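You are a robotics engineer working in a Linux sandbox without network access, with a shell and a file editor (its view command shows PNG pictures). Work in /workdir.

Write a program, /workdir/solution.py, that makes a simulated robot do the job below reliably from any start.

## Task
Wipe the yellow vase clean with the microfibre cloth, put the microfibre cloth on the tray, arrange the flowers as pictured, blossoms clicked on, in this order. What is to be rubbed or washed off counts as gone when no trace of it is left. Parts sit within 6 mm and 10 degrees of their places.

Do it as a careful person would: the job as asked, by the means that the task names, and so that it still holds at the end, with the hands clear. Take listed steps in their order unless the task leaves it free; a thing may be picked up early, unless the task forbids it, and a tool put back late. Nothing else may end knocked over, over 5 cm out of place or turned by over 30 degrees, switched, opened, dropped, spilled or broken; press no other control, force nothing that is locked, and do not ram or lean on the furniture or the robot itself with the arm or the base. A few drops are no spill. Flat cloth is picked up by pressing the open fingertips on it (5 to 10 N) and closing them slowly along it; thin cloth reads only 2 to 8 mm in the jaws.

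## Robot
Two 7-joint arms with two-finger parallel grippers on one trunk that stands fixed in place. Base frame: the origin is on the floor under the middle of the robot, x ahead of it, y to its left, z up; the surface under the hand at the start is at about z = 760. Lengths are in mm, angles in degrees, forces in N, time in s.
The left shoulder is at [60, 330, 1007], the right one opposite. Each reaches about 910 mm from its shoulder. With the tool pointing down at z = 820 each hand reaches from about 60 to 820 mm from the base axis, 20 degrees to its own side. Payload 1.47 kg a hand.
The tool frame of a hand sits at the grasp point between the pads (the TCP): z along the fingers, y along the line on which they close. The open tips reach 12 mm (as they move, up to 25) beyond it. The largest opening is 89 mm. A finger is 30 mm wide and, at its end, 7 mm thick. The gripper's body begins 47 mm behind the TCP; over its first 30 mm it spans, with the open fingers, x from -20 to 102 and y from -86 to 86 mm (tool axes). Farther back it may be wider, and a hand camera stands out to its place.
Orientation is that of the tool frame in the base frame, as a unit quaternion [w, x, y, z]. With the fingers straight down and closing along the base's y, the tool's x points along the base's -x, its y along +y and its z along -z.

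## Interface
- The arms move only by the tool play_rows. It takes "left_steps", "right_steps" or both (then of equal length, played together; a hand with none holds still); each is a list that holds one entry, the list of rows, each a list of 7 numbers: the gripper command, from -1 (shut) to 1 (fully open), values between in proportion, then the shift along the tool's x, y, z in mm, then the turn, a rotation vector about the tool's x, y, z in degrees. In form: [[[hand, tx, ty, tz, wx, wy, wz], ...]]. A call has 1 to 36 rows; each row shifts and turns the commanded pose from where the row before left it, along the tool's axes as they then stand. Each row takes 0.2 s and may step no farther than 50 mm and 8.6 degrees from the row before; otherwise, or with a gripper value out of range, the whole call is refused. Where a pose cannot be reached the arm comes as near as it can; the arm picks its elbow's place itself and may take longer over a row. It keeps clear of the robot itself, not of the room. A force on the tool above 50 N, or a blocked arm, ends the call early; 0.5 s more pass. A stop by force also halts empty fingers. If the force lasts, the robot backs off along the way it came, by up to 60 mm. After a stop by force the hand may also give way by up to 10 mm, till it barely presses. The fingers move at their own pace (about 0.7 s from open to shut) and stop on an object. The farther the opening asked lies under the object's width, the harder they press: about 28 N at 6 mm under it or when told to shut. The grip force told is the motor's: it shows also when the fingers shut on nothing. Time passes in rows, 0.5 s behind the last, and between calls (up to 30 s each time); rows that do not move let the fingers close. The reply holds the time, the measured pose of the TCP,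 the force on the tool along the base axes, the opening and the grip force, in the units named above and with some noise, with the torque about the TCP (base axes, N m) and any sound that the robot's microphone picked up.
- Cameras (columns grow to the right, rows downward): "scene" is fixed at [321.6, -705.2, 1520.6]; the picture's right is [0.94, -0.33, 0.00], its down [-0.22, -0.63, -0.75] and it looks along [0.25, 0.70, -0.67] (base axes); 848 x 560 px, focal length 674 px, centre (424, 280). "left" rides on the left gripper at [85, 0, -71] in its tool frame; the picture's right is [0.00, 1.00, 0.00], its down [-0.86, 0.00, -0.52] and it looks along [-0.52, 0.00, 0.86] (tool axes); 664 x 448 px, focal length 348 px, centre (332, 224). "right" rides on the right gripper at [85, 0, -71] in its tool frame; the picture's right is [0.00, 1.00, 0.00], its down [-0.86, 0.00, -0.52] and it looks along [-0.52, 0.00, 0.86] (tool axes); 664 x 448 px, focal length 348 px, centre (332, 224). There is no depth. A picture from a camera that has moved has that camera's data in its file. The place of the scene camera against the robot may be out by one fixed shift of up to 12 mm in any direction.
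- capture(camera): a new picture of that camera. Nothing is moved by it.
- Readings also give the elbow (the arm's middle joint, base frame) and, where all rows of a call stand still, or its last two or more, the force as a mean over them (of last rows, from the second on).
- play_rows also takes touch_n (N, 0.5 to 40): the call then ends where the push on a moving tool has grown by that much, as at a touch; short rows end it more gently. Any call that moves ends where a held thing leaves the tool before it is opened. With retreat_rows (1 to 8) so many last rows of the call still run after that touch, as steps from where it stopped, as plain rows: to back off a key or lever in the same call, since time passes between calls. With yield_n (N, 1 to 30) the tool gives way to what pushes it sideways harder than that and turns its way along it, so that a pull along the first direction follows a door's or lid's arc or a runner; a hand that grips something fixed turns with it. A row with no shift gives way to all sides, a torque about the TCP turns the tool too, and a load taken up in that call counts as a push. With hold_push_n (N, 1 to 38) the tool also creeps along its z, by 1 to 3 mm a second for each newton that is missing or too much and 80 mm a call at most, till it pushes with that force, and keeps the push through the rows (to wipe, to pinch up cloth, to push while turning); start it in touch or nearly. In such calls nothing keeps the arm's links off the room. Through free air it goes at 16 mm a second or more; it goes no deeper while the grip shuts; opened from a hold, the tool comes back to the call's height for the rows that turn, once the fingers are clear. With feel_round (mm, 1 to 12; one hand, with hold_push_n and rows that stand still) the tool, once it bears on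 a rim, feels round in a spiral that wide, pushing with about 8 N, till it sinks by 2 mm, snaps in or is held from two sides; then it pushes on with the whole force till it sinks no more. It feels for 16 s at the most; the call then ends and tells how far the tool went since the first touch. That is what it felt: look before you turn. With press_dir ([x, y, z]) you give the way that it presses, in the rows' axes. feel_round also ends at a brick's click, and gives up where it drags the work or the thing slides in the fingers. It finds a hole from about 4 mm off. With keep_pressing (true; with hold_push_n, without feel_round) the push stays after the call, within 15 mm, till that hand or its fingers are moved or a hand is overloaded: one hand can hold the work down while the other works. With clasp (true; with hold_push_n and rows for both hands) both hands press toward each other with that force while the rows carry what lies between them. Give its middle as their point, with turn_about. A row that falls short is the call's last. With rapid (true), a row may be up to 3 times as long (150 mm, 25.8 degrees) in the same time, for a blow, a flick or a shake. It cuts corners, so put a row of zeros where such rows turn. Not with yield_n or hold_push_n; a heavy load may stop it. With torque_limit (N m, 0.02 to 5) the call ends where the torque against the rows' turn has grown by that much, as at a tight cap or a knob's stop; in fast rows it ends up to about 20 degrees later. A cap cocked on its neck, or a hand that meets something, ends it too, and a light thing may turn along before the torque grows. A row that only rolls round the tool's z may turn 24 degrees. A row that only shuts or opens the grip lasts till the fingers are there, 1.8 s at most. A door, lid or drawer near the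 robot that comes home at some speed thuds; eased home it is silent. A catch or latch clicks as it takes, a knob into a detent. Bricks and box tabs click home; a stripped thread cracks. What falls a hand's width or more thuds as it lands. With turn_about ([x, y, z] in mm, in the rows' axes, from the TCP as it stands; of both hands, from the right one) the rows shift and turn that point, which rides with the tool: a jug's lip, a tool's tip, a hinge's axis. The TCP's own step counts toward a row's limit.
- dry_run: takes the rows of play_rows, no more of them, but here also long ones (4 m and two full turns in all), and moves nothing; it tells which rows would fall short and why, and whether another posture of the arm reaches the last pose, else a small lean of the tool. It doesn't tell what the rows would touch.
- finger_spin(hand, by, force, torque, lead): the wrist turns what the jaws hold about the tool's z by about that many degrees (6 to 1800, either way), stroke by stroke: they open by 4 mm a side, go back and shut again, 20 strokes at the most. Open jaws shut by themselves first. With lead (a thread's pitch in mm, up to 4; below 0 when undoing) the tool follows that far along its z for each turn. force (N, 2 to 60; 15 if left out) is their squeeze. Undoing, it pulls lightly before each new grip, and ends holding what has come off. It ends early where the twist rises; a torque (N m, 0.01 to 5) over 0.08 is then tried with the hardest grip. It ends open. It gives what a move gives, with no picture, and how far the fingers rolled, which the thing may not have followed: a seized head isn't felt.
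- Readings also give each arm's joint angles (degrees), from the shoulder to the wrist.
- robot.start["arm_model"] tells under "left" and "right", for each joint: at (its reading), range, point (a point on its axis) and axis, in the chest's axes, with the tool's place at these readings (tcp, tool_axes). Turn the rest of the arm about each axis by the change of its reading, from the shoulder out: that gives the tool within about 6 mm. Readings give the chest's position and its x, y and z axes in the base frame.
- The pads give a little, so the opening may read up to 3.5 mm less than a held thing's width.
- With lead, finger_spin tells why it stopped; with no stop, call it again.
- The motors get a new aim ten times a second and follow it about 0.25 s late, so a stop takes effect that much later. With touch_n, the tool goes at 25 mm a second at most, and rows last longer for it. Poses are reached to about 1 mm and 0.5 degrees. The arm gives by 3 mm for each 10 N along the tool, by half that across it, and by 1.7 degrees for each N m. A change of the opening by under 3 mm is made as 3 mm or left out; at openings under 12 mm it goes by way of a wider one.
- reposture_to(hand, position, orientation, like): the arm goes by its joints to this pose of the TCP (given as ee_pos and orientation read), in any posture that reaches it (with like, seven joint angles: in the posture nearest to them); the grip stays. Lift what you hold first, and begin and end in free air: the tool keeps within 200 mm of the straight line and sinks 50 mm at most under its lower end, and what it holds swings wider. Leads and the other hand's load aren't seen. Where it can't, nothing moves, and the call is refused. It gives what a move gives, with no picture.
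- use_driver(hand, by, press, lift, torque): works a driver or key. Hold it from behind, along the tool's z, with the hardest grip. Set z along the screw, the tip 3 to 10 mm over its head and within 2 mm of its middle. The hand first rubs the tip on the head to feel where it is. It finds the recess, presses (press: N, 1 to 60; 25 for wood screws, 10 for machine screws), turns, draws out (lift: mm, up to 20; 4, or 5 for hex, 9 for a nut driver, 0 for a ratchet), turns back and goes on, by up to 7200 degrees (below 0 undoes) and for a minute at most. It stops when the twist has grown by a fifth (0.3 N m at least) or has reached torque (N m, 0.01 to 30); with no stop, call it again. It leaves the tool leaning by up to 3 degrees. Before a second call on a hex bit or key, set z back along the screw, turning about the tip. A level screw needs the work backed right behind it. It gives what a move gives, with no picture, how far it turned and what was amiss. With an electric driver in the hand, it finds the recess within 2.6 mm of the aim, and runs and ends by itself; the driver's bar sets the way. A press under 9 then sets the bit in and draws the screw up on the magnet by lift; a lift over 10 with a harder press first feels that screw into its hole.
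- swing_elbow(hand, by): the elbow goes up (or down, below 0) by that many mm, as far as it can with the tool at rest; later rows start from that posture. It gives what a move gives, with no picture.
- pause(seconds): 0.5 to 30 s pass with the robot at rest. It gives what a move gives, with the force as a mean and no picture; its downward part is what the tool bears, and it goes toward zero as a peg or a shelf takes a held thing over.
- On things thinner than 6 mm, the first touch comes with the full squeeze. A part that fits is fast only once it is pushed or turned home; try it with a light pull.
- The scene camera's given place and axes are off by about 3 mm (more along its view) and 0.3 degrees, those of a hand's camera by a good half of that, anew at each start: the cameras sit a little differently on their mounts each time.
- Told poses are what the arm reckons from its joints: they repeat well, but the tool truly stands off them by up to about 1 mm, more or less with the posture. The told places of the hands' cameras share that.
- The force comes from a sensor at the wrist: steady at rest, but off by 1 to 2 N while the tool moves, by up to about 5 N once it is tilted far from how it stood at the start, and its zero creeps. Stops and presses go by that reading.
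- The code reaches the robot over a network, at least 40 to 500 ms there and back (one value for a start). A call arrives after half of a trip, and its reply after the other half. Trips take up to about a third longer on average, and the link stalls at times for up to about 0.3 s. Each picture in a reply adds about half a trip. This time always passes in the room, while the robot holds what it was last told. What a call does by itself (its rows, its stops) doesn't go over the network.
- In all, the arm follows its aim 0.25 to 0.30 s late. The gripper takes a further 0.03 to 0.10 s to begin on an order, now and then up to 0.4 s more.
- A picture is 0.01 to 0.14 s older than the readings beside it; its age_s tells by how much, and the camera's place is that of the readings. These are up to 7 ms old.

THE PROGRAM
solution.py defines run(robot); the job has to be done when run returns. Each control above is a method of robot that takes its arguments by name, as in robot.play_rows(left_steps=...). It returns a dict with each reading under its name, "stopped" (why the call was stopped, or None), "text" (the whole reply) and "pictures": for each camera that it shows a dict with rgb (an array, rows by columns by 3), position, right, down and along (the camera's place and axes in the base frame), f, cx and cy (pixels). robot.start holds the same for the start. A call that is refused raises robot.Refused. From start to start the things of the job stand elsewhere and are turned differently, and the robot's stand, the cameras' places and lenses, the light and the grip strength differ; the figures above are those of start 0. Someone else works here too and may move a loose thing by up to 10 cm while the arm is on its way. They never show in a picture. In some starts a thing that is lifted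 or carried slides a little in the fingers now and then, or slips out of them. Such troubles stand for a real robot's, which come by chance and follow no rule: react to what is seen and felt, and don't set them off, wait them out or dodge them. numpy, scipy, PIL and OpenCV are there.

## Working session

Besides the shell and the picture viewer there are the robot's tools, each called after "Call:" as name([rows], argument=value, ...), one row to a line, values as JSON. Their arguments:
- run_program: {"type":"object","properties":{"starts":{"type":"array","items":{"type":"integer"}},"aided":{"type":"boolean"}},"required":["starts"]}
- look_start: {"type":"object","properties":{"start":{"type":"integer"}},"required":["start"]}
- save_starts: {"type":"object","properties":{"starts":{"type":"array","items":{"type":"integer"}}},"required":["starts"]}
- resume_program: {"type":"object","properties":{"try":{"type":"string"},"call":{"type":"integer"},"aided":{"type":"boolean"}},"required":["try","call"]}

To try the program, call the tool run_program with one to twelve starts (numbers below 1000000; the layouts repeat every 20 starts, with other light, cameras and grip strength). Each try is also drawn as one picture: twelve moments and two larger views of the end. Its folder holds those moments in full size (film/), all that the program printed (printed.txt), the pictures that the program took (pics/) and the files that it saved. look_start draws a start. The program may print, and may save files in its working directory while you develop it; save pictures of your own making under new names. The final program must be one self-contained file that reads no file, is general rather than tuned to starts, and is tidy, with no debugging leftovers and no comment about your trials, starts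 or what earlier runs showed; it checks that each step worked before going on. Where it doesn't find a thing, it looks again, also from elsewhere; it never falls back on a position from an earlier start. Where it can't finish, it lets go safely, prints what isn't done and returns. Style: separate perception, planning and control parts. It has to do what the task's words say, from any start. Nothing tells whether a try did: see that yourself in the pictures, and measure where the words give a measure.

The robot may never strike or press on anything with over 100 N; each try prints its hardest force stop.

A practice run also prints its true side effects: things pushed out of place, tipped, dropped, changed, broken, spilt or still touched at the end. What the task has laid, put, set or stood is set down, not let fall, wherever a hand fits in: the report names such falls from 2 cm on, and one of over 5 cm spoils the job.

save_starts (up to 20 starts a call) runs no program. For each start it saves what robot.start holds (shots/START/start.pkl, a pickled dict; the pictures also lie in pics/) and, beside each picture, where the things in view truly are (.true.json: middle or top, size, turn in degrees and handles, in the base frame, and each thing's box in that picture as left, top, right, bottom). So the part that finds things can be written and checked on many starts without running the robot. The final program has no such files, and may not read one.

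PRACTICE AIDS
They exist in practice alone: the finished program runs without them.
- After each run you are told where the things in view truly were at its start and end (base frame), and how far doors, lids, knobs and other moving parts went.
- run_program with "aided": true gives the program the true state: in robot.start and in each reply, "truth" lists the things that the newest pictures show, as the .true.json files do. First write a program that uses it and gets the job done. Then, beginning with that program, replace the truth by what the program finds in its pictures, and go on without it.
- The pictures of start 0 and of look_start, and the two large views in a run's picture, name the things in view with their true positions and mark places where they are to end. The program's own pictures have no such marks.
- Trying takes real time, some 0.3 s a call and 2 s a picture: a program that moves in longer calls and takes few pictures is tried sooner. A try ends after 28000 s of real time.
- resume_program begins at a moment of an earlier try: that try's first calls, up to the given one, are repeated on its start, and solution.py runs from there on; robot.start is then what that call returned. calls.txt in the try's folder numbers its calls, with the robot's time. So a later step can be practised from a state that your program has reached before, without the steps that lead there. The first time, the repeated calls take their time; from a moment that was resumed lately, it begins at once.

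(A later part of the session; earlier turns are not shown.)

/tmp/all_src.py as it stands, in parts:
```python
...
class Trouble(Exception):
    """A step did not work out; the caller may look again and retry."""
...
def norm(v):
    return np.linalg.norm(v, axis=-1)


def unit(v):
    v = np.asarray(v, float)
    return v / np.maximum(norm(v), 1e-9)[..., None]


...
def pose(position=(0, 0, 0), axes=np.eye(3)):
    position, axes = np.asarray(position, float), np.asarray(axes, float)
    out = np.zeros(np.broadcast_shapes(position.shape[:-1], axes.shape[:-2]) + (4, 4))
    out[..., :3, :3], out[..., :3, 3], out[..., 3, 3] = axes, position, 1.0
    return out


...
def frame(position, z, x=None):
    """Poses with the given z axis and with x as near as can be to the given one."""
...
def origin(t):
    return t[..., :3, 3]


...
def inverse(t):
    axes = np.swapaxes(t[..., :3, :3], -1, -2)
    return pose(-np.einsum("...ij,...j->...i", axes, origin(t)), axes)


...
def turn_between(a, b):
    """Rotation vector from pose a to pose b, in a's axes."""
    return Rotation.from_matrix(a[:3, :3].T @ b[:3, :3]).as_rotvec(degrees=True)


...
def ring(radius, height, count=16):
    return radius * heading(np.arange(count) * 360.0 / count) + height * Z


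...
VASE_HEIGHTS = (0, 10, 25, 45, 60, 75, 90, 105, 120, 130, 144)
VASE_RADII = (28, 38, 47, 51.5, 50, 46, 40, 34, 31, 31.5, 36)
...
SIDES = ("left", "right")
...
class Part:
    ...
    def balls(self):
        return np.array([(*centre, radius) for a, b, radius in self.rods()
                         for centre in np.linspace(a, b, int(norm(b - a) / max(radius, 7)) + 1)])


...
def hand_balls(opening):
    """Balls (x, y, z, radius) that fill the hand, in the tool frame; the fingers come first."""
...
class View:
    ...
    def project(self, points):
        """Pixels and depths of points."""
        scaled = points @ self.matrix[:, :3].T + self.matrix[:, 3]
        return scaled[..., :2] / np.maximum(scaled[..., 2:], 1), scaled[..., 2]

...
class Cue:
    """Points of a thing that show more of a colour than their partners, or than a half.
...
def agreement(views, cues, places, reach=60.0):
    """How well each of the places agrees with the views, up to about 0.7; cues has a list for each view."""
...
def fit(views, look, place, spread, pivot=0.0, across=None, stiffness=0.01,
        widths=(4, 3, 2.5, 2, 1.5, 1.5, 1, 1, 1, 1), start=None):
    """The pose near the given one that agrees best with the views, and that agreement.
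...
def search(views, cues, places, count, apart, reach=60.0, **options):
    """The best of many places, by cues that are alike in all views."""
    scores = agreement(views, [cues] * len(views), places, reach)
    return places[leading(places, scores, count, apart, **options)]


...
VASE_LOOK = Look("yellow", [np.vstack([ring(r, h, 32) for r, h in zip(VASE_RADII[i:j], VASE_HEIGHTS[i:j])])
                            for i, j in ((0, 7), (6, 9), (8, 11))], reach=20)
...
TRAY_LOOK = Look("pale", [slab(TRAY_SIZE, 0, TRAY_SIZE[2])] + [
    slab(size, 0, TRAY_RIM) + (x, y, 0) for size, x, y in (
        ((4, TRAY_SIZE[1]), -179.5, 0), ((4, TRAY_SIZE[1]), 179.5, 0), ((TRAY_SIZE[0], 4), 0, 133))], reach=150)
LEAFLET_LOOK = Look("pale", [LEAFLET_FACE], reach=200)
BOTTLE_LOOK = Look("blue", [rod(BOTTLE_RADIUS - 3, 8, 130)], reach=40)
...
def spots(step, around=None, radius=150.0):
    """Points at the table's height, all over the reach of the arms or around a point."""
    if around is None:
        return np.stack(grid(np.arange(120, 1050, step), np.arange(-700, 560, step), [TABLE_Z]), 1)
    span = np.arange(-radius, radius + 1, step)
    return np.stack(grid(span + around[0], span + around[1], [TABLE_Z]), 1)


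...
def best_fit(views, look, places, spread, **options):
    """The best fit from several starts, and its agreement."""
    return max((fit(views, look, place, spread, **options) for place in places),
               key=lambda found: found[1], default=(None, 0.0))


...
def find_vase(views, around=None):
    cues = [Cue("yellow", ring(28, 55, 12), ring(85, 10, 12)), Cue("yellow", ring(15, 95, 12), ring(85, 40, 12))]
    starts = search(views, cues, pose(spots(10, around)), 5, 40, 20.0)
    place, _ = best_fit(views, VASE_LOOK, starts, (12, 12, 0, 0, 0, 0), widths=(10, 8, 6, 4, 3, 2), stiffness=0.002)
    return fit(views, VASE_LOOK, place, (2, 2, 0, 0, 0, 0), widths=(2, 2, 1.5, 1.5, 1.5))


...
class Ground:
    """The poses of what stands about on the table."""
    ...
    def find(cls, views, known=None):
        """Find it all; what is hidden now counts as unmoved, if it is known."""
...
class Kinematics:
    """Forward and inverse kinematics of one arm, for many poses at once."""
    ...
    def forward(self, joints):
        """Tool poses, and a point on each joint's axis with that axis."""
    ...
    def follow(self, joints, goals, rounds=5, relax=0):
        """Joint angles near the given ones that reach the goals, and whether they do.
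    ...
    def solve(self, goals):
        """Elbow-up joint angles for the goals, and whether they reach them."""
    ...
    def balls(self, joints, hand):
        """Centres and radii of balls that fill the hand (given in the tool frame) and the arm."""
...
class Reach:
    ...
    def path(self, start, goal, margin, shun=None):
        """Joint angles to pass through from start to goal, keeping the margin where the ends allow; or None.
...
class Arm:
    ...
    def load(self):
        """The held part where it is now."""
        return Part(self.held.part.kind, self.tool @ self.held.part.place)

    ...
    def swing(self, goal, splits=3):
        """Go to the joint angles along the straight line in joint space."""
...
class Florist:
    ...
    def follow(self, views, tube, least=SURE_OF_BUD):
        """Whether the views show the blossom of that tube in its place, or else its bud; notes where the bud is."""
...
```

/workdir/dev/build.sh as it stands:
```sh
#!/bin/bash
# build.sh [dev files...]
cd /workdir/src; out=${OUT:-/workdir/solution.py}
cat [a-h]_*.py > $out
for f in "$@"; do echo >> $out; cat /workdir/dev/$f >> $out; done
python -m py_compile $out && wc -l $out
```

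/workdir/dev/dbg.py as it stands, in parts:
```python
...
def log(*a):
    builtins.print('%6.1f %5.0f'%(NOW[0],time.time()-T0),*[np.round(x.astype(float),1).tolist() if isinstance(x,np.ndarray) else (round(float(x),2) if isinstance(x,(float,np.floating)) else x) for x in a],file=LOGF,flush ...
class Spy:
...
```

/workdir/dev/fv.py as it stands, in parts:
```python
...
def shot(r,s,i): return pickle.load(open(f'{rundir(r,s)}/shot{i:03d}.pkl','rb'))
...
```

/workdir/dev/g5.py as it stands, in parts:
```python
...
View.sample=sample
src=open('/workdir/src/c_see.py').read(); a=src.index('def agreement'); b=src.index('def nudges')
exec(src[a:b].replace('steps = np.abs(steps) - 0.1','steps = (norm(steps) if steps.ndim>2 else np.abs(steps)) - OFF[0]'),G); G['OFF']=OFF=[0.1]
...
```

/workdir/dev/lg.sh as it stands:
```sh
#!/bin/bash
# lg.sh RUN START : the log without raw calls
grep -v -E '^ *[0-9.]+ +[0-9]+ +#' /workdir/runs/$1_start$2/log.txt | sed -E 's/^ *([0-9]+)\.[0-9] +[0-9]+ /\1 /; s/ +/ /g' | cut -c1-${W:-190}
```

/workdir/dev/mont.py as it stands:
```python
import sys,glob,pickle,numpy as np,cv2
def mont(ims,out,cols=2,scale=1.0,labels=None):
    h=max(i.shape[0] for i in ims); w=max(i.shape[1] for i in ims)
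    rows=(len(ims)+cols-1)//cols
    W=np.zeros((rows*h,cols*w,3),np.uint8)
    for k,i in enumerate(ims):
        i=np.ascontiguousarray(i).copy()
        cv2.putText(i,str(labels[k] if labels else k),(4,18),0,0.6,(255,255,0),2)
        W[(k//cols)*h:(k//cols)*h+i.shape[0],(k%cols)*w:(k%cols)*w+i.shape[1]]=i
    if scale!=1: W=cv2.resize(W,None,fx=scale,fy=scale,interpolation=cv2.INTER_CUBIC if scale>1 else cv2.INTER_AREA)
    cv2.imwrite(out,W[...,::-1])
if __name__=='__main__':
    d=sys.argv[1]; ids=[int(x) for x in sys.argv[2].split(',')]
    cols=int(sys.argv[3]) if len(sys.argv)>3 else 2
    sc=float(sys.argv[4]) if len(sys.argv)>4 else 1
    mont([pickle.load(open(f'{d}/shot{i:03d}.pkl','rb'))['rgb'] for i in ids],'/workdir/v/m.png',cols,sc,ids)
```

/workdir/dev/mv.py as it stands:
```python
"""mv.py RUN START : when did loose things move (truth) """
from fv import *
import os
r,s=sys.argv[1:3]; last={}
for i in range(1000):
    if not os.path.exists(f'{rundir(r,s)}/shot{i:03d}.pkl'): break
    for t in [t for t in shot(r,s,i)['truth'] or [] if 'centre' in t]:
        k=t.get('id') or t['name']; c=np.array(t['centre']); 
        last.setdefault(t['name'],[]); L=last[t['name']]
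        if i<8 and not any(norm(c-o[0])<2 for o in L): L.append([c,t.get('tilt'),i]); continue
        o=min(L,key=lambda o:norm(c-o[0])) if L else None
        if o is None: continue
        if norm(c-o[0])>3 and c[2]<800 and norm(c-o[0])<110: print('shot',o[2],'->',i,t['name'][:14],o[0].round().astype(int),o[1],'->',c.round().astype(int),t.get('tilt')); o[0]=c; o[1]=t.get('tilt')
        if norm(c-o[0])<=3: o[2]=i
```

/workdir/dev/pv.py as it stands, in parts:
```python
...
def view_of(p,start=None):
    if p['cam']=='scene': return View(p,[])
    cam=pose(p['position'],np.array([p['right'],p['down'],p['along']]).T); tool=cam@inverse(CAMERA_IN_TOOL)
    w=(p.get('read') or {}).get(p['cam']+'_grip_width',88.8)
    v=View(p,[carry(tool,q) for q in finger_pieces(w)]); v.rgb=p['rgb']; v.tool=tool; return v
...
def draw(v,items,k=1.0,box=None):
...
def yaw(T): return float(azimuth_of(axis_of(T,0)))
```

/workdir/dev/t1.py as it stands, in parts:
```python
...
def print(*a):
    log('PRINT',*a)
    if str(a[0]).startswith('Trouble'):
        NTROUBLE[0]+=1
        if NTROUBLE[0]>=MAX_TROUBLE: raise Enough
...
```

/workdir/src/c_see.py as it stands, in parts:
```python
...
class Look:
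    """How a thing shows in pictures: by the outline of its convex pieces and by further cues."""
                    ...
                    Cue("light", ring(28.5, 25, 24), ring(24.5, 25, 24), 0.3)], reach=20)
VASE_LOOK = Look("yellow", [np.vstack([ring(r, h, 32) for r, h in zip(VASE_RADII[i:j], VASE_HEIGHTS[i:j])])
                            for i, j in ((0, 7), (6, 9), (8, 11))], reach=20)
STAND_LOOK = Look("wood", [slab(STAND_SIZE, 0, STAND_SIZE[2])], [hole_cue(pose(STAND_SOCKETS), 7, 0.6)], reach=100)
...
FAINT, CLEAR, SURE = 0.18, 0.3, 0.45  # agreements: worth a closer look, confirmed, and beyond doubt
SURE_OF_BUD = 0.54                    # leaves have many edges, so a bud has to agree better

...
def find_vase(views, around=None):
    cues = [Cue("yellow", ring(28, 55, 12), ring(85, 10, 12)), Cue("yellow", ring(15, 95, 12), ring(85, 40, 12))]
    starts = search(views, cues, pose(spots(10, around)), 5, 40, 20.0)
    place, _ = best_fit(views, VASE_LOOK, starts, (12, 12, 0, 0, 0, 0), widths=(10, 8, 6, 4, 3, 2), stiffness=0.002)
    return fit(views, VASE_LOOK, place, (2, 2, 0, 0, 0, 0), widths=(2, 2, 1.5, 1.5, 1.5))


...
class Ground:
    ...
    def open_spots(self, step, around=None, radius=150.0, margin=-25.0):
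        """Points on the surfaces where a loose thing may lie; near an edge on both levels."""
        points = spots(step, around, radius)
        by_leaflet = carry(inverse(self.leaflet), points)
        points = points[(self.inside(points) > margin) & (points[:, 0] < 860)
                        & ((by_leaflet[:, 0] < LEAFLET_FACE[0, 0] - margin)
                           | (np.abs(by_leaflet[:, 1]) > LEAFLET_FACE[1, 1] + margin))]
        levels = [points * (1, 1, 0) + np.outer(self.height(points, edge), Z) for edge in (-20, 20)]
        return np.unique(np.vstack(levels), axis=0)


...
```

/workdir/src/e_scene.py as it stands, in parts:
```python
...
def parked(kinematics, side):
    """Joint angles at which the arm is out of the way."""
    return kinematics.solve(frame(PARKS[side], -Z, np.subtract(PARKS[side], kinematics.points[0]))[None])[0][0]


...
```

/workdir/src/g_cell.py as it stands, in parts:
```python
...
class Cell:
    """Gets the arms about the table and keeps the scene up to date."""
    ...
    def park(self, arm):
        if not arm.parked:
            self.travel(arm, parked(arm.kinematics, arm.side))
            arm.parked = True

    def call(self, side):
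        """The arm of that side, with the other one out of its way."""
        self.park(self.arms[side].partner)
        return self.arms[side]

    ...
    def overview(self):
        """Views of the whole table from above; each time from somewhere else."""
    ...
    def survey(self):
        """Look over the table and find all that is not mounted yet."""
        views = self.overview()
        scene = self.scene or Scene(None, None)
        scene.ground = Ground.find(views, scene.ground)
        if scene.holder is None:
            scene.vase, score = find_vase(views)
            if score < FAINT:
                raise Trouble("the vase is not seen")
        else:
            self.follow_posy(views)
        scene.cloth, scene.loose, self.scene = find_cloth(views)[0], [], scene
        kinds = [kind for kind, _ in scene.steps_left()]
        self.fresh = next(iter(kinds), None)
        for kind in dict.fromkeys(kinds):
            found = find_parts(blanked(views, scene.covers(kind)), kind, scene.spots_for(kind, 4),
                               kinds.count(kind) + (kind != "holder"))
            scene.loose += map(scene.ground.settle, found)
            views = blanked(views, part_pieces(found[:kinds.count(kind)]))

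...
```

View /workdir/v/m.png

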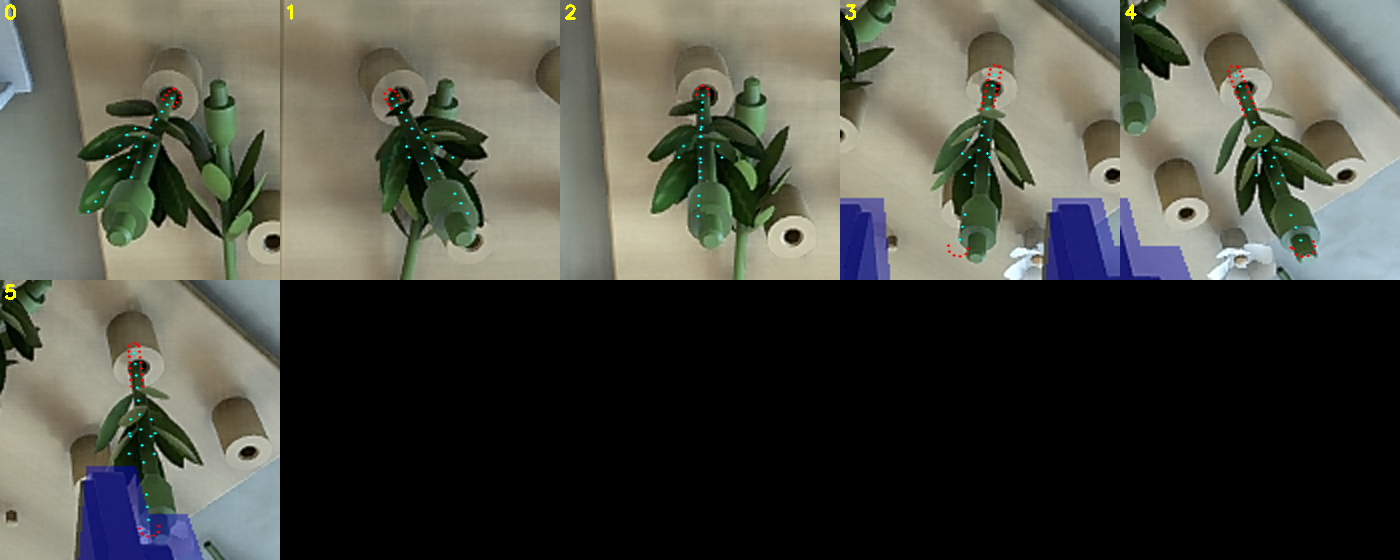

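```bash
cd /workdir; grep -E "#" runs/019_start149/log.txt | sed -n 22,34p | cut -c1-200; cd dev; cat > k2.py <<'E'
from fv import *
r,s=sys.argv[1:3]
V=[view_of(shot(r,s,i)) for i in range(8)]
g=Ground.find(V); 
for k,v in vars(g).items(): print(k,origin(v).round(),round(yaw(v)))
vase,sc=find_vase(V); print('vase',origin(vase).round(),sc)
T={t['name']:t['centre'] for i in range(8) for t in shot(r,s,i)['truth'] if 'blossom' not in t['name'] and 'sprig' not in t['name']}; print(T)
ims=[draw(v,[(VASE_LOOK,vase),(LEAFLET_LOOK,g.leaflet),(TRAY_LOOK,g.tray),(BOTTLE_LOOK,g.bottle)],0.55) for v in V]
mont(ims,'/workdir/v/m.png',4,1.0)
E
python k2.py 019 118; python mv.py 019 118 | head
```

```text
  66.2   163    #22 play l [170.2, 579.6, 1149.7] F [0.2, 0.1, 0.5] w 36.0 q [-65, -37, -1, 119, 0, 98, 0]   
  69.4   169    #23 repo l [475.6, 312.8, 1047.6] F [0.2, 0.0, 0.3] w 36.0 q [3, -12, 0, 116, -2, 76, 9]   
  72.5   175    #24 repo l [221.2, -153.7, 892.2] F [0.3, 0.0, 0.2] w 36.0 q [71, 13, 1, 113, -4, 56, 19]   
  73.8   178    #25 play l [188.7, -171.1, 889.4] F [0.4, 0.1, 0.1] w 36.0 q [74, 15, 3, 111, -4, 56, 23]   
  74.8   180    #26 play l [189.3, -170.9, 889.4] F [0.3, -0.1, 0.2] w 36.0 q [74, 15, 3, 111, -4, 56, 23]   
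  76.0   182    #27 play l [220.6, -154.0, 891.1] F [-0.1, -0.1, 0.5] w 36.0 q [71, 13, 2, 113, -5, 56, 20]   
  77.3   185    #28 play l [220.8, -154.2, 891.1] F [0.1, 0.0, 0.3] w 36.0 q [71, 14, 2, 113, -5, 56, 20]   
  78.4   188    #29 repo l [221.6, -153.4, 891.9] F [0.1, -0.2, 0.1] w 36.0 q [71, 13, 2, 113, -4, 55, 19]   
  79.6   192    #30 play l [189.4, -171.1, 889.5] F [0.3, 0.0, 0.3] w 36.0 q [73, 15, 4, 111, -5, 56, 24]   
  80.7   194    #31 play l [189.5, -170.9, 889.6] F [0.3, 0.0, 0.2] w 36.0 q [73, 15, 4, 111, -5, 56, 23]   
  82.7   198    #32 play l [220.2, -154.5, 891.3] F [0.3, -0.1, 0.3] w 36.0 q [71, 13, 3, 113, -5, 56, 20]   
  84.0   201    #33 play l [220.3, -154.4, 891.3] F [0.4, 0.0, 0.2] w 36.0 q [71, 13, 3, 113, -5, 55, 20]   
  85.1   204    #34 repo l [220.3, -154.4, 891.3] F [0.3, -0.1, 0.3] w 36.0 q [71, 13, 3, 113, -5, 55, 20]   
table [ 233. -547.  760.] -1
stand [ 440. -189.  760.] 0
tray [713.  65. 760.] 0
leaflet [ 758. -298.  760.] -1
bottle [829. 129. 760.] 0
vase [918. 382. 760.] 0.22933178166651916Traceback (most recent call last):
  File "/workdir/dev/k2.py", line 7, in <module>
    T={t['name']:t['centre'] for i in range(8) for t in shot(r,s,i)['truth'] if 'blossom' not in t['name'] and 'sprig' not in t['name']}; print(T)
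                 ~^^^^^^^^^^
KeyError: 'centre'
```

View /workdir/v/m.png

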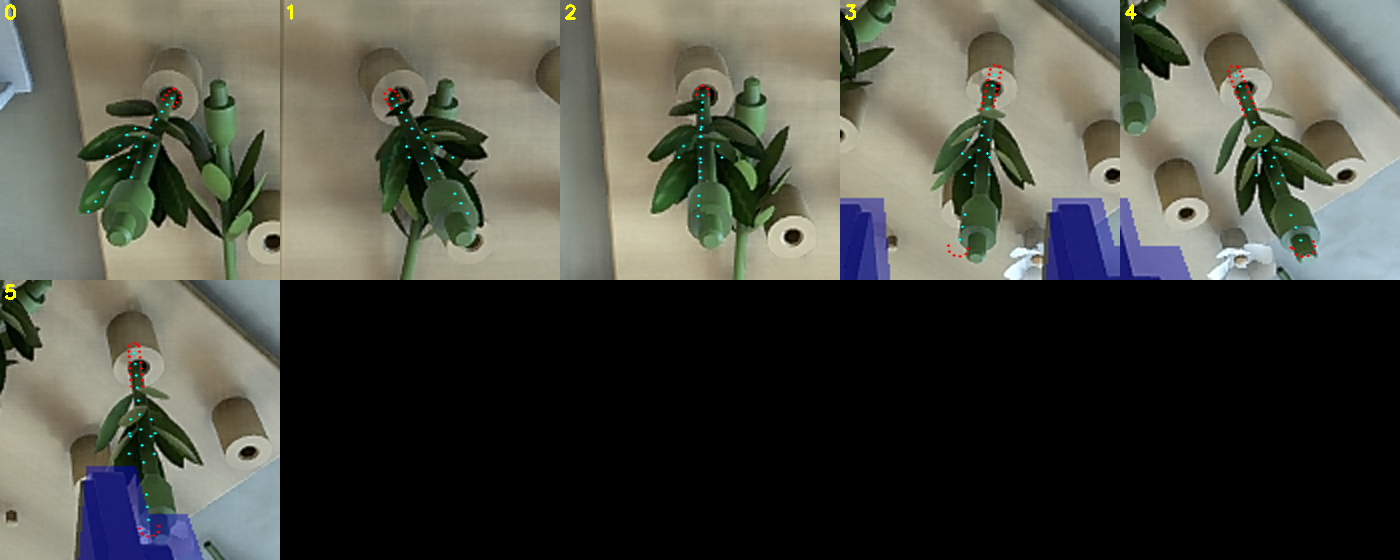

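```bash
cd /workdir/dev; sed -i "s/^T={t\['name'\]:t\['centre'\]/T={t['name']:t.get('centre')/" k2.py; python k2.py 019 118 | tail -2; python mv.py 019 118 | head -5; python - <<'E'
import pickle,numpy as np
s=pickle.load(open('/workdir/shots/9/start.pkl','rb')); print(s['arm_model']['left']['range'],s['arm_model']['right']['range'])
E
cat ../runs/019_start149/calls.txt | sed -n 24,28p | cut -c1-300
```

```text
vase [918. 382. 760.] 0.22933178166651916
{'microfibre cloth': [678.0, 99.0, 775.0], 'yellow vase': [436.0, 50.0, 832.0], 'stem holder': [406.0, -271.0, 800.0], 'tray': None, 'spray head': [827.0, 126.0, 890.0], 'nozzle': [876.0, 128.0, 995.0], 'flower stand': [440.0, -190.0, 780.0], 'oleander posy leaflet': [760.0, -299.0, 893.0]}
[[-175.0, 175.0], [-116.0, 118.0], [-175.0, 175.0], [-3.0, 181.0], [-175.0, 175.0], [-95.0, 178.0], [-175.0, 175.0]] [[-175.0, 175.0], [-116.0, 118.0], [-175.0, 175.0], [-3.0, 181.0], [-175.0, 175.0], [-95.0, 178.0], [-175.0, 175.0]]
24 72.5 s reposture_to
25 73.8 s play_rows
26 74.8 s play_rows
27 76.0 s play_rows
28 77.3 s play_rows
```

View /workdir/v/m.png

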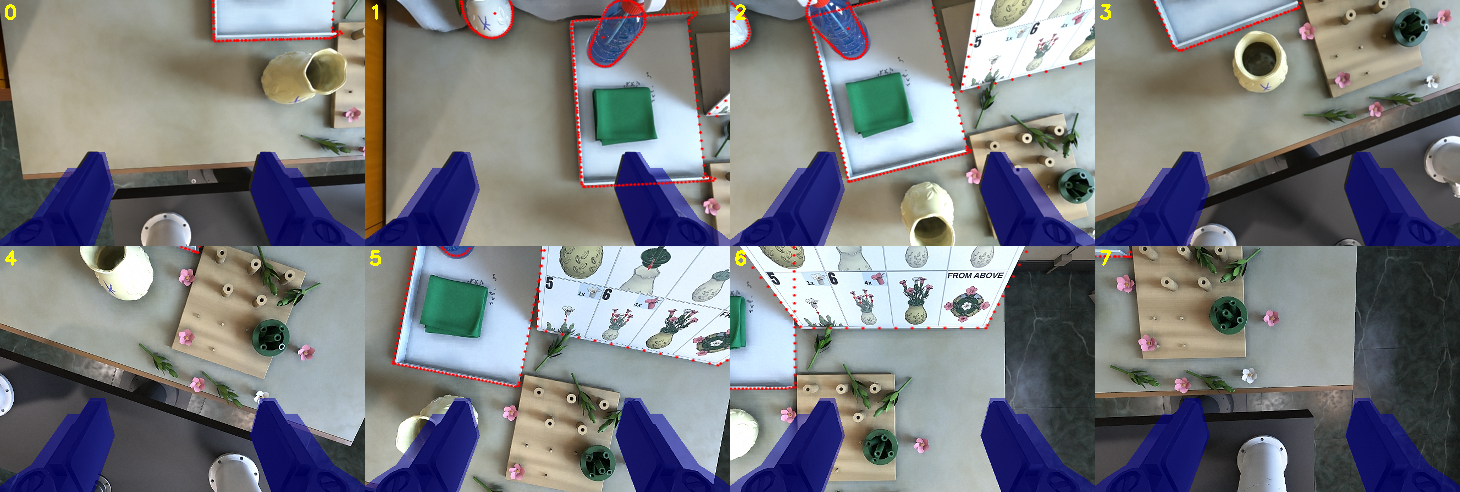

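```bash
cd /workdir/dev; cat tb2.py; cat ds.py | head -30; ls ../runs | tr '\n' ' '
```

```text
from fv import *
import os
D=sorted(d for d in glob.glob('/workdir/runs/01[1678]_start*')); out=[]
for d in D:
    r,s=os.path.basename(d).split('_start')
    S=[shot(r,s,i) for i in range(9) if os.path.exists(d+'/shot%03d.pkl'%i)]
    V=[view_of(p) for p in S if p['cam']!='scene'][:8]
    T=find_table(V); L,sc=find_leaflet(V); out.append('%s:%d,%d,%.0f L%.2f %s'%(s,*origin(T)[:2],yaw(T),sc,carry(inverse(T),origin(L))[:2].round().astype(int)))
print(' | '.join(out))
import glob,pickle,numpy as np
from vt import truth as truth0
DIRS={int(d.split('start')[-1]):d for d in glob.glob('/workdir/runs/016_start*')+glob.glob('/workdir/runs/011_start*')+['/workdir/runs/017_start107','/workdir/runs/018_start57']}
def shots(s): return [pickle.load(open(f,'rb')) for f in sorted(glob.glob(DIRS[s]+'/shot*.pkl'))[:8 if s>50 else 99]]
def truths(s,sh=None):
    out={}
    for p in sh or shots(s):
        for t in p['truth'] or []: out[(t['name'],tuple(np.round(np.array(t.get('centre',t.get('top')))/8)))]=t
    return list(out.values())
def named(tt,n): return [t for t in tt if n in t['name']]
002_start0 003_start16 004_start16 005_start16 006_start16 007_start16 008_start16 009_start16 010_start16 011_start1 011_start2 011_start3 012_start3 013_start3 014_start16 015_start16 016_start20 016_start24 016_start25 016_start26 016_start29 016_start30 016_start31 016_start32 016_start33 016_start34 016_start35 016_start39 017_start100 017_start105 017_start107 017_start111 018_start120 018_start122 018_start125 018_start131 018_start46 018_start57 019_start108 019_start116 019_start118 019_start141 019_start142 019_start143 019_start149 019_start150 019_start152 
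```

```bash
cd /workdir/dev; cat > sv.py <<'E'
from fv import *
import os
def surveys(pat='0[1-9][16789]'):
    for d in sorted(glob.glob('/workdir/runs/01[1678 9]_start*')+glob.glob('/workdir/runs/02*_start*')):
        r,s=os.path.basename(d).split('_start')
        S=[shot(r,s,i) for i in range(9) if os.path.exists(d+'/shot%03d.pkl'%i)]; S=[p for p in S if p['cam']!='scene'][:8]
        if len(S)<8 or not S[0].get('truth'): continue
        T={}
        for p in S:
            for t in p['truth']: T[(t['name'],tuple(np.round(np.array(t.get('centre') or t.get('top'))/8)))]=t
        yield r,s,[view_of(p) for p in S],list(T.values())
def named(T,n): return [t for t in T if n in t['name']]
E
cat > k3.py <<'E'
from sv import *
ims=[]
for r,s,V,T in surveys():
    c=np.array(named(T,'yellow vase')[0]['centre'])*(1,1,0)+760*Z
    p,sc=find_vase(V); q,sq=fit(V,VASE_LOOK,pose(c),(3,3,0,0,0,0))
    print(s,'%.2f true %.2f'%(sc,sq),(origin(p)-c)[:2].round(),end=' | ')
    v=min(V,key=lambda v:norm(v.project(c+70*Z)[0]-(332,150))); ims.append(draw(v,[],0.7,(c+70*Z,100))); cv2.putText(ims[-1],'%s %.2f'%(s,sq),(30,135),0,0.5,(255,0,0),1)
mont(ims,'/workdir/v/m.png',10,1.0)
E
time python k3.py
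```

```text
1 0.36 true 0.36 [-1. -2.] | 2 0.35 true 0.35 [-1. -2.] | 3 0.34 true 0.34 [-2.  0.] | 20 0.34 true 0.34 [-1.  1.] | 24 0.38 true 0.38 [-0. -1.] | 25 0.39 true 0.39 [-4. -2.] | 26 0.37 true 0.37 [ 0. -0.] | 29 0.34 true 0.34 [ 0. -1.] | 30 0.37 true 0.37 [-1. -2.] | 31 0.39 true 0.38 [-2. -3.] | 32 0.31 true 0.31 [-1.  3.] | 33 0.33 true 0.33 [-3. -2.] | 34 0.44 true 0.44 [-0. -4.] | 35 0.36 true 0.36 [ 2. -1.] | 39 0.45 true 0.45 [-1. -6.] | 100 0.33 true 0.32 [ 1. -4.] | 105 0.46 true 0.46 [ 0. -4.] | 107 0.36 true 0.36 [-1. -1.] | 111 0.36 true 0.35 [-3. -1.] | 120 0.43 true 0.43 [-1. -1.] | 122 0.39 true 0.39 [-2. -5.] | 125 0.40 true 0.39 [-4. -2.] | 131 0.42 true 0.41 [ 1. -3.] | 46 0.34 true 0.34 [-1. -2.] | 57 0.42 true 0.42 [ 1. -3.] | 108 0.40 true 0.40 [ 2. -2.] | 116 0.34 true 0.34 [ 2. -3.] | 118 0.23 true 0.27 [482. 332.] | 141 0.33 true 0.33 [ 2. -2.] | 142 0.43 true 0.43 [-1. -5.] | 143 0.40 true 0.40 [-1. -2.] | 149 0.33 true 0.32 [1. 1.] | 150 0.42 true 0.42 [-2. -3.] | 152 0.37 true 0.37 [ 1. -2.] | 
real	0m15.418s
user	0m14.981s
sys	0m0.271s
```

View /workdir/v/m.png

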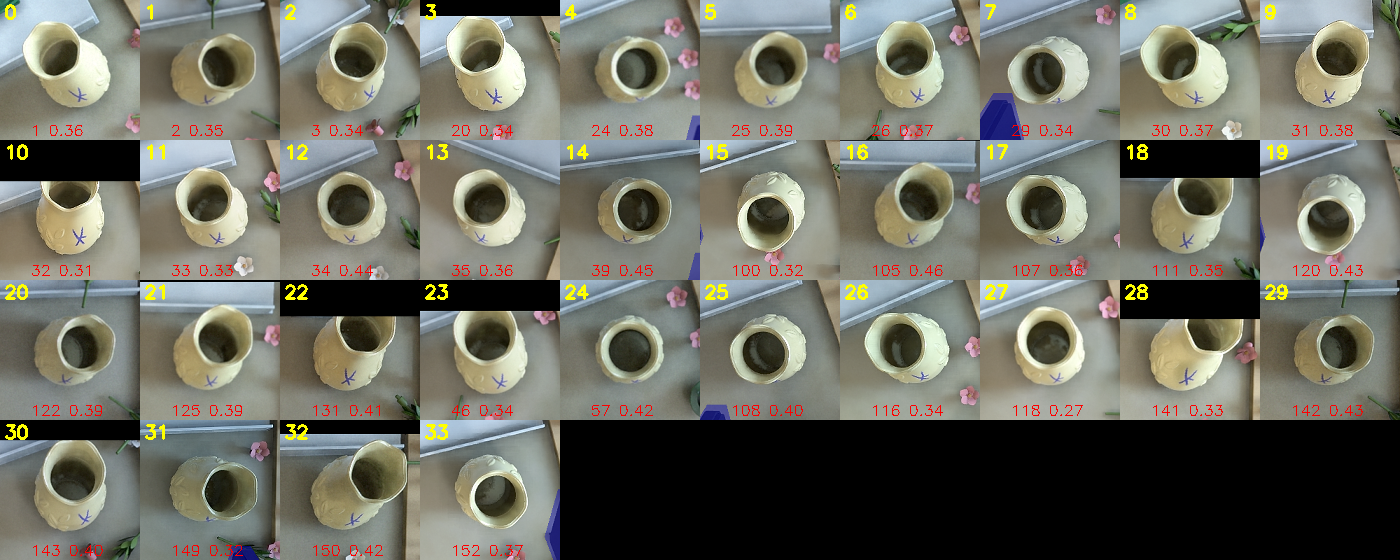

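```bash
cd /workdir/dev; cat > k4.py <<'E'
from sv import *
THROAT=Cue("light", ring(31,137,16), ring(12,120,16), 0.5)
L0=VASE_LOOK; L1=replace(L0,cues=[THROAT]); L2=replace(L0,cues=[THROAT],edge=0.5)
res={}
for r,s,V,T in surveys():
    c=np.array(named(T,'yellow vase')[0]['centre'])*(1,1,0)+760*Z
    cues = [Cue("yellow", ring(28, 55, 12), ring(85, 10, 12)), replace(THROAT,weight=2.0,inner=ring(33,137,16))]
    P=spots(8); P=P[P[:,0]<860]; sc=agreement(V,[cues]*8,pose(P),20.0); d=norm(P-c)
    row=[sc[d<10].max(),sc[d>40].max()]
    starts=search(V,cues,pose(P[d>60]),4,40,20.0)
    for L in (L0,L1,L2):
        q,sq=fit(V,L,pose(c),(3,3,0,0,0,0)); f,sf=best_fit(V,L,starts,(8,8,0,0,0,0),widths=(8,6,4,3,2),stiffness=0.002)
        row+=[sq,sf,*(origin(q)-c)[:2]]
    res[s]=row
A=np.array(list(res.values())); np.set_printoptions(precision=2,suppress=True,linewidth=200)
print('coarse true min %.2f false max %.2f margin min %.2f'%(A[:,0].min(),A[:,1].max(),(A[:,0]-A[:,1]).min()))
for k in range(3):
    B=A[:,2+4*k:6+4*k]; print(k,'true',np.percentile(B[:,0],(0,50)),'false',np.percentile(B[:,1],(50,100)),'margin',(B[:,0]-B[:,1]).min().round(2),'err mean',B[:,2:].mean(0),'sd',B[:,2:].std(0),'max',np.abs(B[:,2:]).max(0))
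E
time python k4.py
```

```text
coarse true min 0.52 false max 0.48 margin min 0.10
0 true [0.27 0.37] false [0.07 0.2 ] margin 0.16 err mean [-0.59 -1.46] sd [1.54 1.74] max [3.99 4.84]
1 true [0.4 0.5] false [0.19 0.22] margin 0.19 err mean [-0.61 -1.14] sd [1.38 1.67] max [3.79 4.57]
2 true [0.36 0.46] false [0.15 0.25] margin 0.2 err mean [-0.59 -1.57] sd [1.35 1.46] max [3.87 4.85]
real	0m33.064s
user	0m32.659s
sys	0m0.519s
```

```bash
cd /workdir; python - <<'E'
s=open('src/c_see.py').read()
s=s.replace("""VASE_LOOK = Look("yellow", [np.vstack([ring(r, h, 32) for r, h in zip(VASE_RADII[i:j], VASE_HEIGHTS[i:j])])
                            for i, j in ((0, 7), (6, 9), (8, 11))], reach=20)""",
"""VASE_THROAT = Cue("light", ring(32, 137), ring(12, 120), 0.5)  # dark within the light rim
VASE_LOOK = Look("yellow", [np.vstack([ring(r, h, 32) for r, h in zip(VASE_RADII[i:j], VASE_HEIGHTS[i:j])])
                            for i, j in ((0, 7), (6, 9), (8, 11))], [VASE_THROAT], reach=20)""")
s=s.replace("""    cues = [Cue("yellow", ring(28, 55, 12), ring(85, 10, 12)), Cue("yellow", ring(15, 95, 12), ring(85, 40, 12))]
    starts = search(views, cues, pose(spots(10, around)), 5, 40, 20.0)
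    place, _ = best_fit(views, VASE_LOOK, starts, (12, 12, 0, 0, 0, 0), widths=(10, 8, 6, 4, 3, 2), stiffness=0.002)
""","""    points = spots(8, around)
    cues = [Cue("yellow", ring(28, 55, 12), ring(85, 10, 12)), replace(VASE_THROAT, weight=1.5)]
    starts = search(views, cues, pose(points[points[:, 0] < FARTHEST]), 8, 30, 20.0)
    place, _ = best_fit(views, VASE_LOOK, starts, (10, 10, 0, 0, 0, 0), widths=(10, 8, 6, 4, 3, 2), stiffness=0.002)
""")
s=s.replace("(points[:, 0] < 860)","(points[:, 0] < FARTHEST)")
s=s.replace("""SURE_OF_BUD = 0.54 ""","""FARTHEST = 860.0                      # the hands reach no farther ahead
SURE_OF_BUD = 0.54 """)
open('src/c_see.py','w').write(s)
s=open('src/g_cell.py').read()
s=s.replace("""            scene.vase, score = find_vase(views)
            if score < FAINT:
                raise Trouble("the vase is not seen")
""","""            place, score = find_vase(views)
            if score < CLEAR:
                raise Trouble("the vase is not seen")
            scene.vase = place
""")
open('src/g_cell.py','w').write(s)
E
cat > dev/e11.py <<'E'
def run(robot):
    robot=Spy(robot); cell=Cell(robot); L,R=cell.arms['left'],cell.arms['right']
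    V=cell.overview(); cell.park(R); cell.park(L)
    def dry(arm,goal):
        rel=inverse(arm.aim)@goal
        try: rep=robot.r.dry_run(**{arm.side+'_steps':[[[1.0,*map(float,origin(rel)),*map(float,turn_between(arm.aim,goal))]]]})
        except robot.Refused as e: return 'REF '+str(e)
        return rep['text']
    for arm,sg in ((L,1),(R,-1)):
        cell.call(arm.side)
        T=frame((260,-100*sg,1000),-Z,(0.3,-sg,0)); q=arm.kinematics.solve(T[None])[0][0]
        arm.swing((arm.joints+q)/2); arm.swing(q); log(arm.side,arm.joints,'partner',arm.partner.joints)
        for x,y,z in ((180,-180,1000),(180,-180,900),(150,-100,900),(200,-300,900),(250,-350,850),(120,0,900),(100,100,900),(300,-400,900)):
            G_=frame((x,y*sg,z),-Z,(0.3,-sg,0)); qq,ok=arm.kinematics.follow(arm.joints,G_[None],12)
            log('DRY',x,y*sg,z,qq[0].round(),ok[0],dry(arm,G_)[:420])
        arm.parked=False; q2=parked(arm.kinematics,arm.side); arm.swing((arm.joints+q2)/2); arm.swing(q2); arm.parked=True
E
dev/build.sh dbg.py e11.py; cd dev; python k3.py | tr '|' '\n' | awk '{print $2}' | sort | head -3
```

```text
2520 /workdir/solution.py

0.42
0.44
```

Call:
run_program(starts=[209], aided=true)

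```text
start 209: the program ran to its end; ended at 52 s after 45 calls; force stops 0; side effects: none; picture: runs/020_start209/film.png
truly, at the start (base frame, mm): microfibre cloth middle [628.0, 199.0, 775.0], its own corners [[572.0, 262.0, 768.0], [569.0, 253.0, 774.0], [561.0, 251.0, 780.0], [577.0, 263.0, 785.0]], 28% lying open; yellow vase middle [382.0, 163.0, 832.0], turned -89.0 degrees; tray top [664.0, 165.0, 765.0], turned -90.0 degrees; stem holder middle [227.0, -148.0, 788.0], turned -103.0 degrees; sprig middle [264.0, 71.0, 773.0], turned 10.0 degrees; sprig middle [560.0, -51.0, 776.0], turned -21.0 degrees; sprig middle [482.0, -245.0, 773.0], turned -51.0 degrees; sprig middle [286.0, -217.0, 773.0], turned 111.0 degrees; sprig middle [369.0, -244.0, 771.0], turned -134.0 degrees; white blossom middle [360.0, -267.0, 769.0], turned 14.0 degrees; pink blossom middle [421.0, -83.0, 783.0], turned -111.0 degrees; pink blossom middle [329.0, -19.0, 783.0], turned -137.0 degrees; pink blossom middle [263.0, 20.0, 771.0], turned -92.0 degrees; pink blossom middle [443.0, 57.0, 771.0], turned 38.0 degrees; flower stand middle [390.0, -90.0, 780.0], turned -90.0 degrees; spray head middle [777.0, 226.0, 890.0], turned -178.0 degrees
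truly, at the end (base frame, mm): microfibre cloth middle [628.0, 199.0, 775.0], its own corners [[572.0, 262.0, 768.0], [569.0, 253.0, 774.0], [561.0, 251.0, 780.0], [577.0, 263.0, 785.0]], 28% lying open; yellow vase middle [382.0, 163.0, 832.0], turned -89.0 degrees; tray top [664.0, 165.0, 765.0], turned -90.0 degrees; stem holder middle [227.0, -148.0, 788.0], turned -103.0 degrees; sprig middle [264.0, 71.0, 773.0], turned 10.0 degrees; sprig middle [560.0, -51.0, 776.0], turned -21.0 degrees; sprig middle [482.0, -245.0, 773.0], turned -51.0 degrees; sprig middle [286.0, -217.0, 773.0], turned 111.0 degrees; sprig middle [369.0, -244.0, 771.0], turned -134.0 degrees; white blossom middle [360.0, -267.0, 769.0], turned 14.0 degrees; pink blossom middle [421.0, -83.0, 783.0], turned -111.0 degrees; pink blossom middle [329.0, -19.0, 783.0], turned -137.0 degrees; pink blossom middle [263.0, 20.0, 771.0], turned -92.0 degrees; pink blossom middle [443.0, 57.0, 771.0], turned 38.0 degrees
truly, parts that move: nozzle turns from 0 (shut) to 90 (open) degrees: 0 at the start, 0 to 0 on the way, 0 at the end
```

```bash
cd /workdir; W=420 dev/lg.sh 020 209
```

```text
34 left [60.9, -0.3, 4.2, 111.8, 0.0, 68.5, -8.3] partner [-65.2, -36.4, -0.6, 118.7, -0.3, 97.7, 0.7]
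34 DRY 180 -180 1000 [67.0, 9.0, 10.0, 100.0, -2.0, 71.0, 5.0] True left hand would fall short: row 1 (row 1: the arm would meet the other arm; short by 34.0 mm and 0.0 degrees; no clear posture reaches the last pose from here; it does with the tool turned by [-29.0, -9.0, 0.0] degrees about the base axes)
34 DRY 180 -180 900 [67.0, 14.0, 10.0, 111.0, -3.0, 55.0, 6.0] True left hand would fall short: row 1 (row 1: the arm would meet the other arm; short by 7.0 mm and 0.0 degrees; no clear posture reaches the last pose from here; it does with the tool turned by [-14.0, -4.0, 0.0] degrees about the base axes)
34 DRY 150 -100 900 [67.0, -1.0, 11.0, 130.0, 0.0, 51.0, 5.0] True every row is in reach
34 DRY 200 -300 900 [71.0, 39.0, 10.0, 74.0, -7.0, 68.0, 8.0] True left hand would fall short: row 1 (row 1: the arm would meet the other arm; short by 123.0 mm and 0.0 degrees; no clear posture reaches the last pose from here)
34 DRY 250 -350 850 [71.0, 60.0, 7.0, 45.0, -7.0, 75.0, 3.0] True left hand would fall short: row 1 (row 1: the arm would meet the other arm; short by 146.0 mm and 0.0 degrees; another posture of the arm reaches the last pose)
34 DRY 120 0 900 [68.0, -22.0, 11.0, 150.0, 5.0, 52.0, 2.0] True every row is in reach
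34 DRY 100 100 900 [70.0, -48.0, 10.0, 166.0, 9.0, 62.0, -1.0] True every row is in reach
34 DRY 300 -400 900 [73.0, 90.0, 2.0, 32.0, -3.0, 133.0, -4.0] False left hand would fall short: row 1 (row 1: the arm is stretched; short by 68.0 mm and 0.0 degrees; no clear posture reaches the last pose from here; it does with the tool turned by [-29.0, -9.0, 0.0] degrees about the base axes)
45 right [56.7, -0.3, 8.3, 111.8, 0.1, 68.5, -8.6] partner [-65.3, -36.4, -0.5, 118.7, -0.4, 97.7, 0.5]
45 DRY 180 180 1000 [63.0, 10.0, 15.0, 100.0, -3.0, 71.0, 5.0] True right hand would fall short: row 1 (row 1: the arm would meet the other arm; short by 33.0 mm and 0.0 degrees; no clear posture reaches the last pose from here; it does with the tool turned by [9.0, 29.0, 0.0] degrees about the base axes)
45 DRY 180 180 900 [64.0, 15.0, 14.0, 111.0, -4.0, 55.0, 7.0] True right hand would fall short: row 1 (row 1: the arm would meet the other arm; short by 6.0 mm and 0.0 degrees; no clear posture reaches the last pose from here; it does with the tool turned by [4.0, 14.0, 0.0] degrees about the base axes)
45 DRY 150 100 900 [63.0, -1.0, 15.0, 130.0, 0.0, 51.0, 5.0] True every row is in reach
45 DRY 200 300 900 [68.0, 39.0, 14.0, 74.0, -10.0, 68.0, 9.0] True right hand would fall short: row 1 (row 1: the arm would meet the other arm; short by 122.0 mm and 0.0 degrees; no clear posture reaches the last pose from here)
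45 DRY 250 350 850 [70.0, 60.0, 11.0, 45.0, -10.0, 75.0, 5.0] True right hand would fall short: row 1 (row 1: the arm would meet the other arm; short by 143.0 mm and 0.0 degrees; another posture of the arm reaches the last pose)
45 DRY 120 0 900 [64.0, -22.0, 15.0, 150.0, 7.0, 52.0, 1.0] True every row is in reach
45 DRY 100 -100 900 [66.0, -48.0, 14.0, 166.0, 12.0, 62.0, -3.0] True every row is in reach
45 DRY 300 400 900 [73.0, 89.0, 4.0, 32.0, -5.0, 132.0, -5.0] False right hand would fall short: row 1 (row 1: the arm is stretched; short by 69.0 mm and 0.0 degrees; no clear posture reaches the last pose from here; it does with the tool turned by [29.0, -9.0, 0.0] degrees about the base axes)
```

```bash
cd /workdir/dev; cat > /tmp/c.py <<'E'
from pv import *
np.set_printoptions(suppress=True,precision=0,linewidth=200)
S=pickle.load(open('/workdir/shots/9/start.pkl','rb')); K={a:Kinematics(S,a) for a in SIDES}; H=hand_balls(88.8)
def gap(q,p):
    c,r=K['left'].balls(np.array(q,float),H); d,s=K['right'].balls(np.array(p,float),H)
    D=norm(c[0][:,None]-d[0])-r[:,None]-s; i,j=np.unravel_index(D.argmin(),D.shape); return round(D.min()),i-len(H),j-len(H),c[0,i],d[0,j]
P=[-65.2,-36.4,-0.6,118.7,-0.3,97.7,0.7]; q0=np.array([60.9,-0.3,4.2,111.8,0,68.5,-8.3])
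print(gap([74,15,3,111,-4,56,23],P))
T0=K['left'].forward(q0)[0][0]
for g,sh in (((180,-180,1000),34),((180,-180,900),7),((200,-300,900),123),((250,-350,850),146),((150,-100,900),0)):
    g=np.array(g,float); p=g-unit(g-origin(T0))*sh; q=K['left'].follow(q0,frame(p,-Z,(0.3,-1,0))[None],12)[0][0]; print(p,q,gap(q,P))
for pk in ((170,-580,1150),(280,-540,1170),(300,-560,1170),(260,-600,1170),(330,-520,1180)):
    p=K['right'].solve(frame(pk,-Z,np.subtract(pk,K['right'].points[0]))[None])[0][0]; print(pk,p,gap([74,15,3,111,-4,56,23],p)[:3],gap([71,39,10,74,-7,68,8],p)[:3],gap([55,50,0,60,0,70,0],p)[:3])
E
cp /tmp/c.py k5.py; python k5.py
```

```text
(23, np.int64(-41), np.int64(8), array([ 121., -216.,  951.]), array([  60., -330., 1007.]))
[ 204. -156. 1000.] [ 65.   6.   9. 104.  -1.  70.   1.] (49, np.int64(-41), np.int64(7), array([ 131., -178., 1066.]), array([  41., -289., 1098.]))
[ 184. -176.  905.] [ 67.  14.  10. 111.  -3.  56.   5.] (28, np.int64(-41), np.int64(8), array([ 111., -198.,  971.]), array([  60., -330., 1007.]))
[ 232. -194.  953.] [65. 16.  8. 99. -2. 65.  0.] (34, np.int64(-41), np.int64(8), array([ 159., -215., 1019.]), array([  60., -330., 1007.]))
[ 255. -225.  925.] [65. 25.  7. 91. -3. 64. -0.] (31, np.int64(-41), np.int64(8), array([ 182., -247.,  991.]), array([  60., -330., 1007.]))
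[ 150. -100.  900.] [ 67.  -1.  11. 130.   0.  51.   5.] (53, np.int64(-8), np.int64(8), array([ 176., -188.,  982.]), array([  60., -330., 1007.]))
(170, -580, 1150) [-66. -36.   0. 119.  -0.  98.   0.] (23, np.int64(-41), np.int64(8)) (-39, np.int64(-41), np.int64(8)) (205, np.int64(4), np.int64(5))
(280, -540, 1170) [-44. -29.   0. 111.  -0.  99.   0.] (23, np.int64(-41), np.int64(8)) (-39, np.int64(-41), np.int64(8)) (221, np.int64(0), np.int64(8))
(300, -560, 1170) [-44. -24.   0. 107.  -0.  97.   0.] (23, np.int64(-41), np.int64(8)) (-39, np.int64(-41), np.int64(8)) (221, np.int64(0), np.int64(8))
(260, -600, 1170) [-53. -24.   0. 106.  -0.  97.   0.] (23, np.int64(-41), np.int64(8)) (-39, np.int64(-41), np.int64(8)) (221, np.int64(0), np.int64(8))
(330, -520, 1180) [-35. -24.   0. 105.  -0.  99.   0.] (23, np.int64(-41), np.int64(8)) (-39, np.int64(-41), np.int64(8)) (204, np.int64(-1), np.int64(-18))
```

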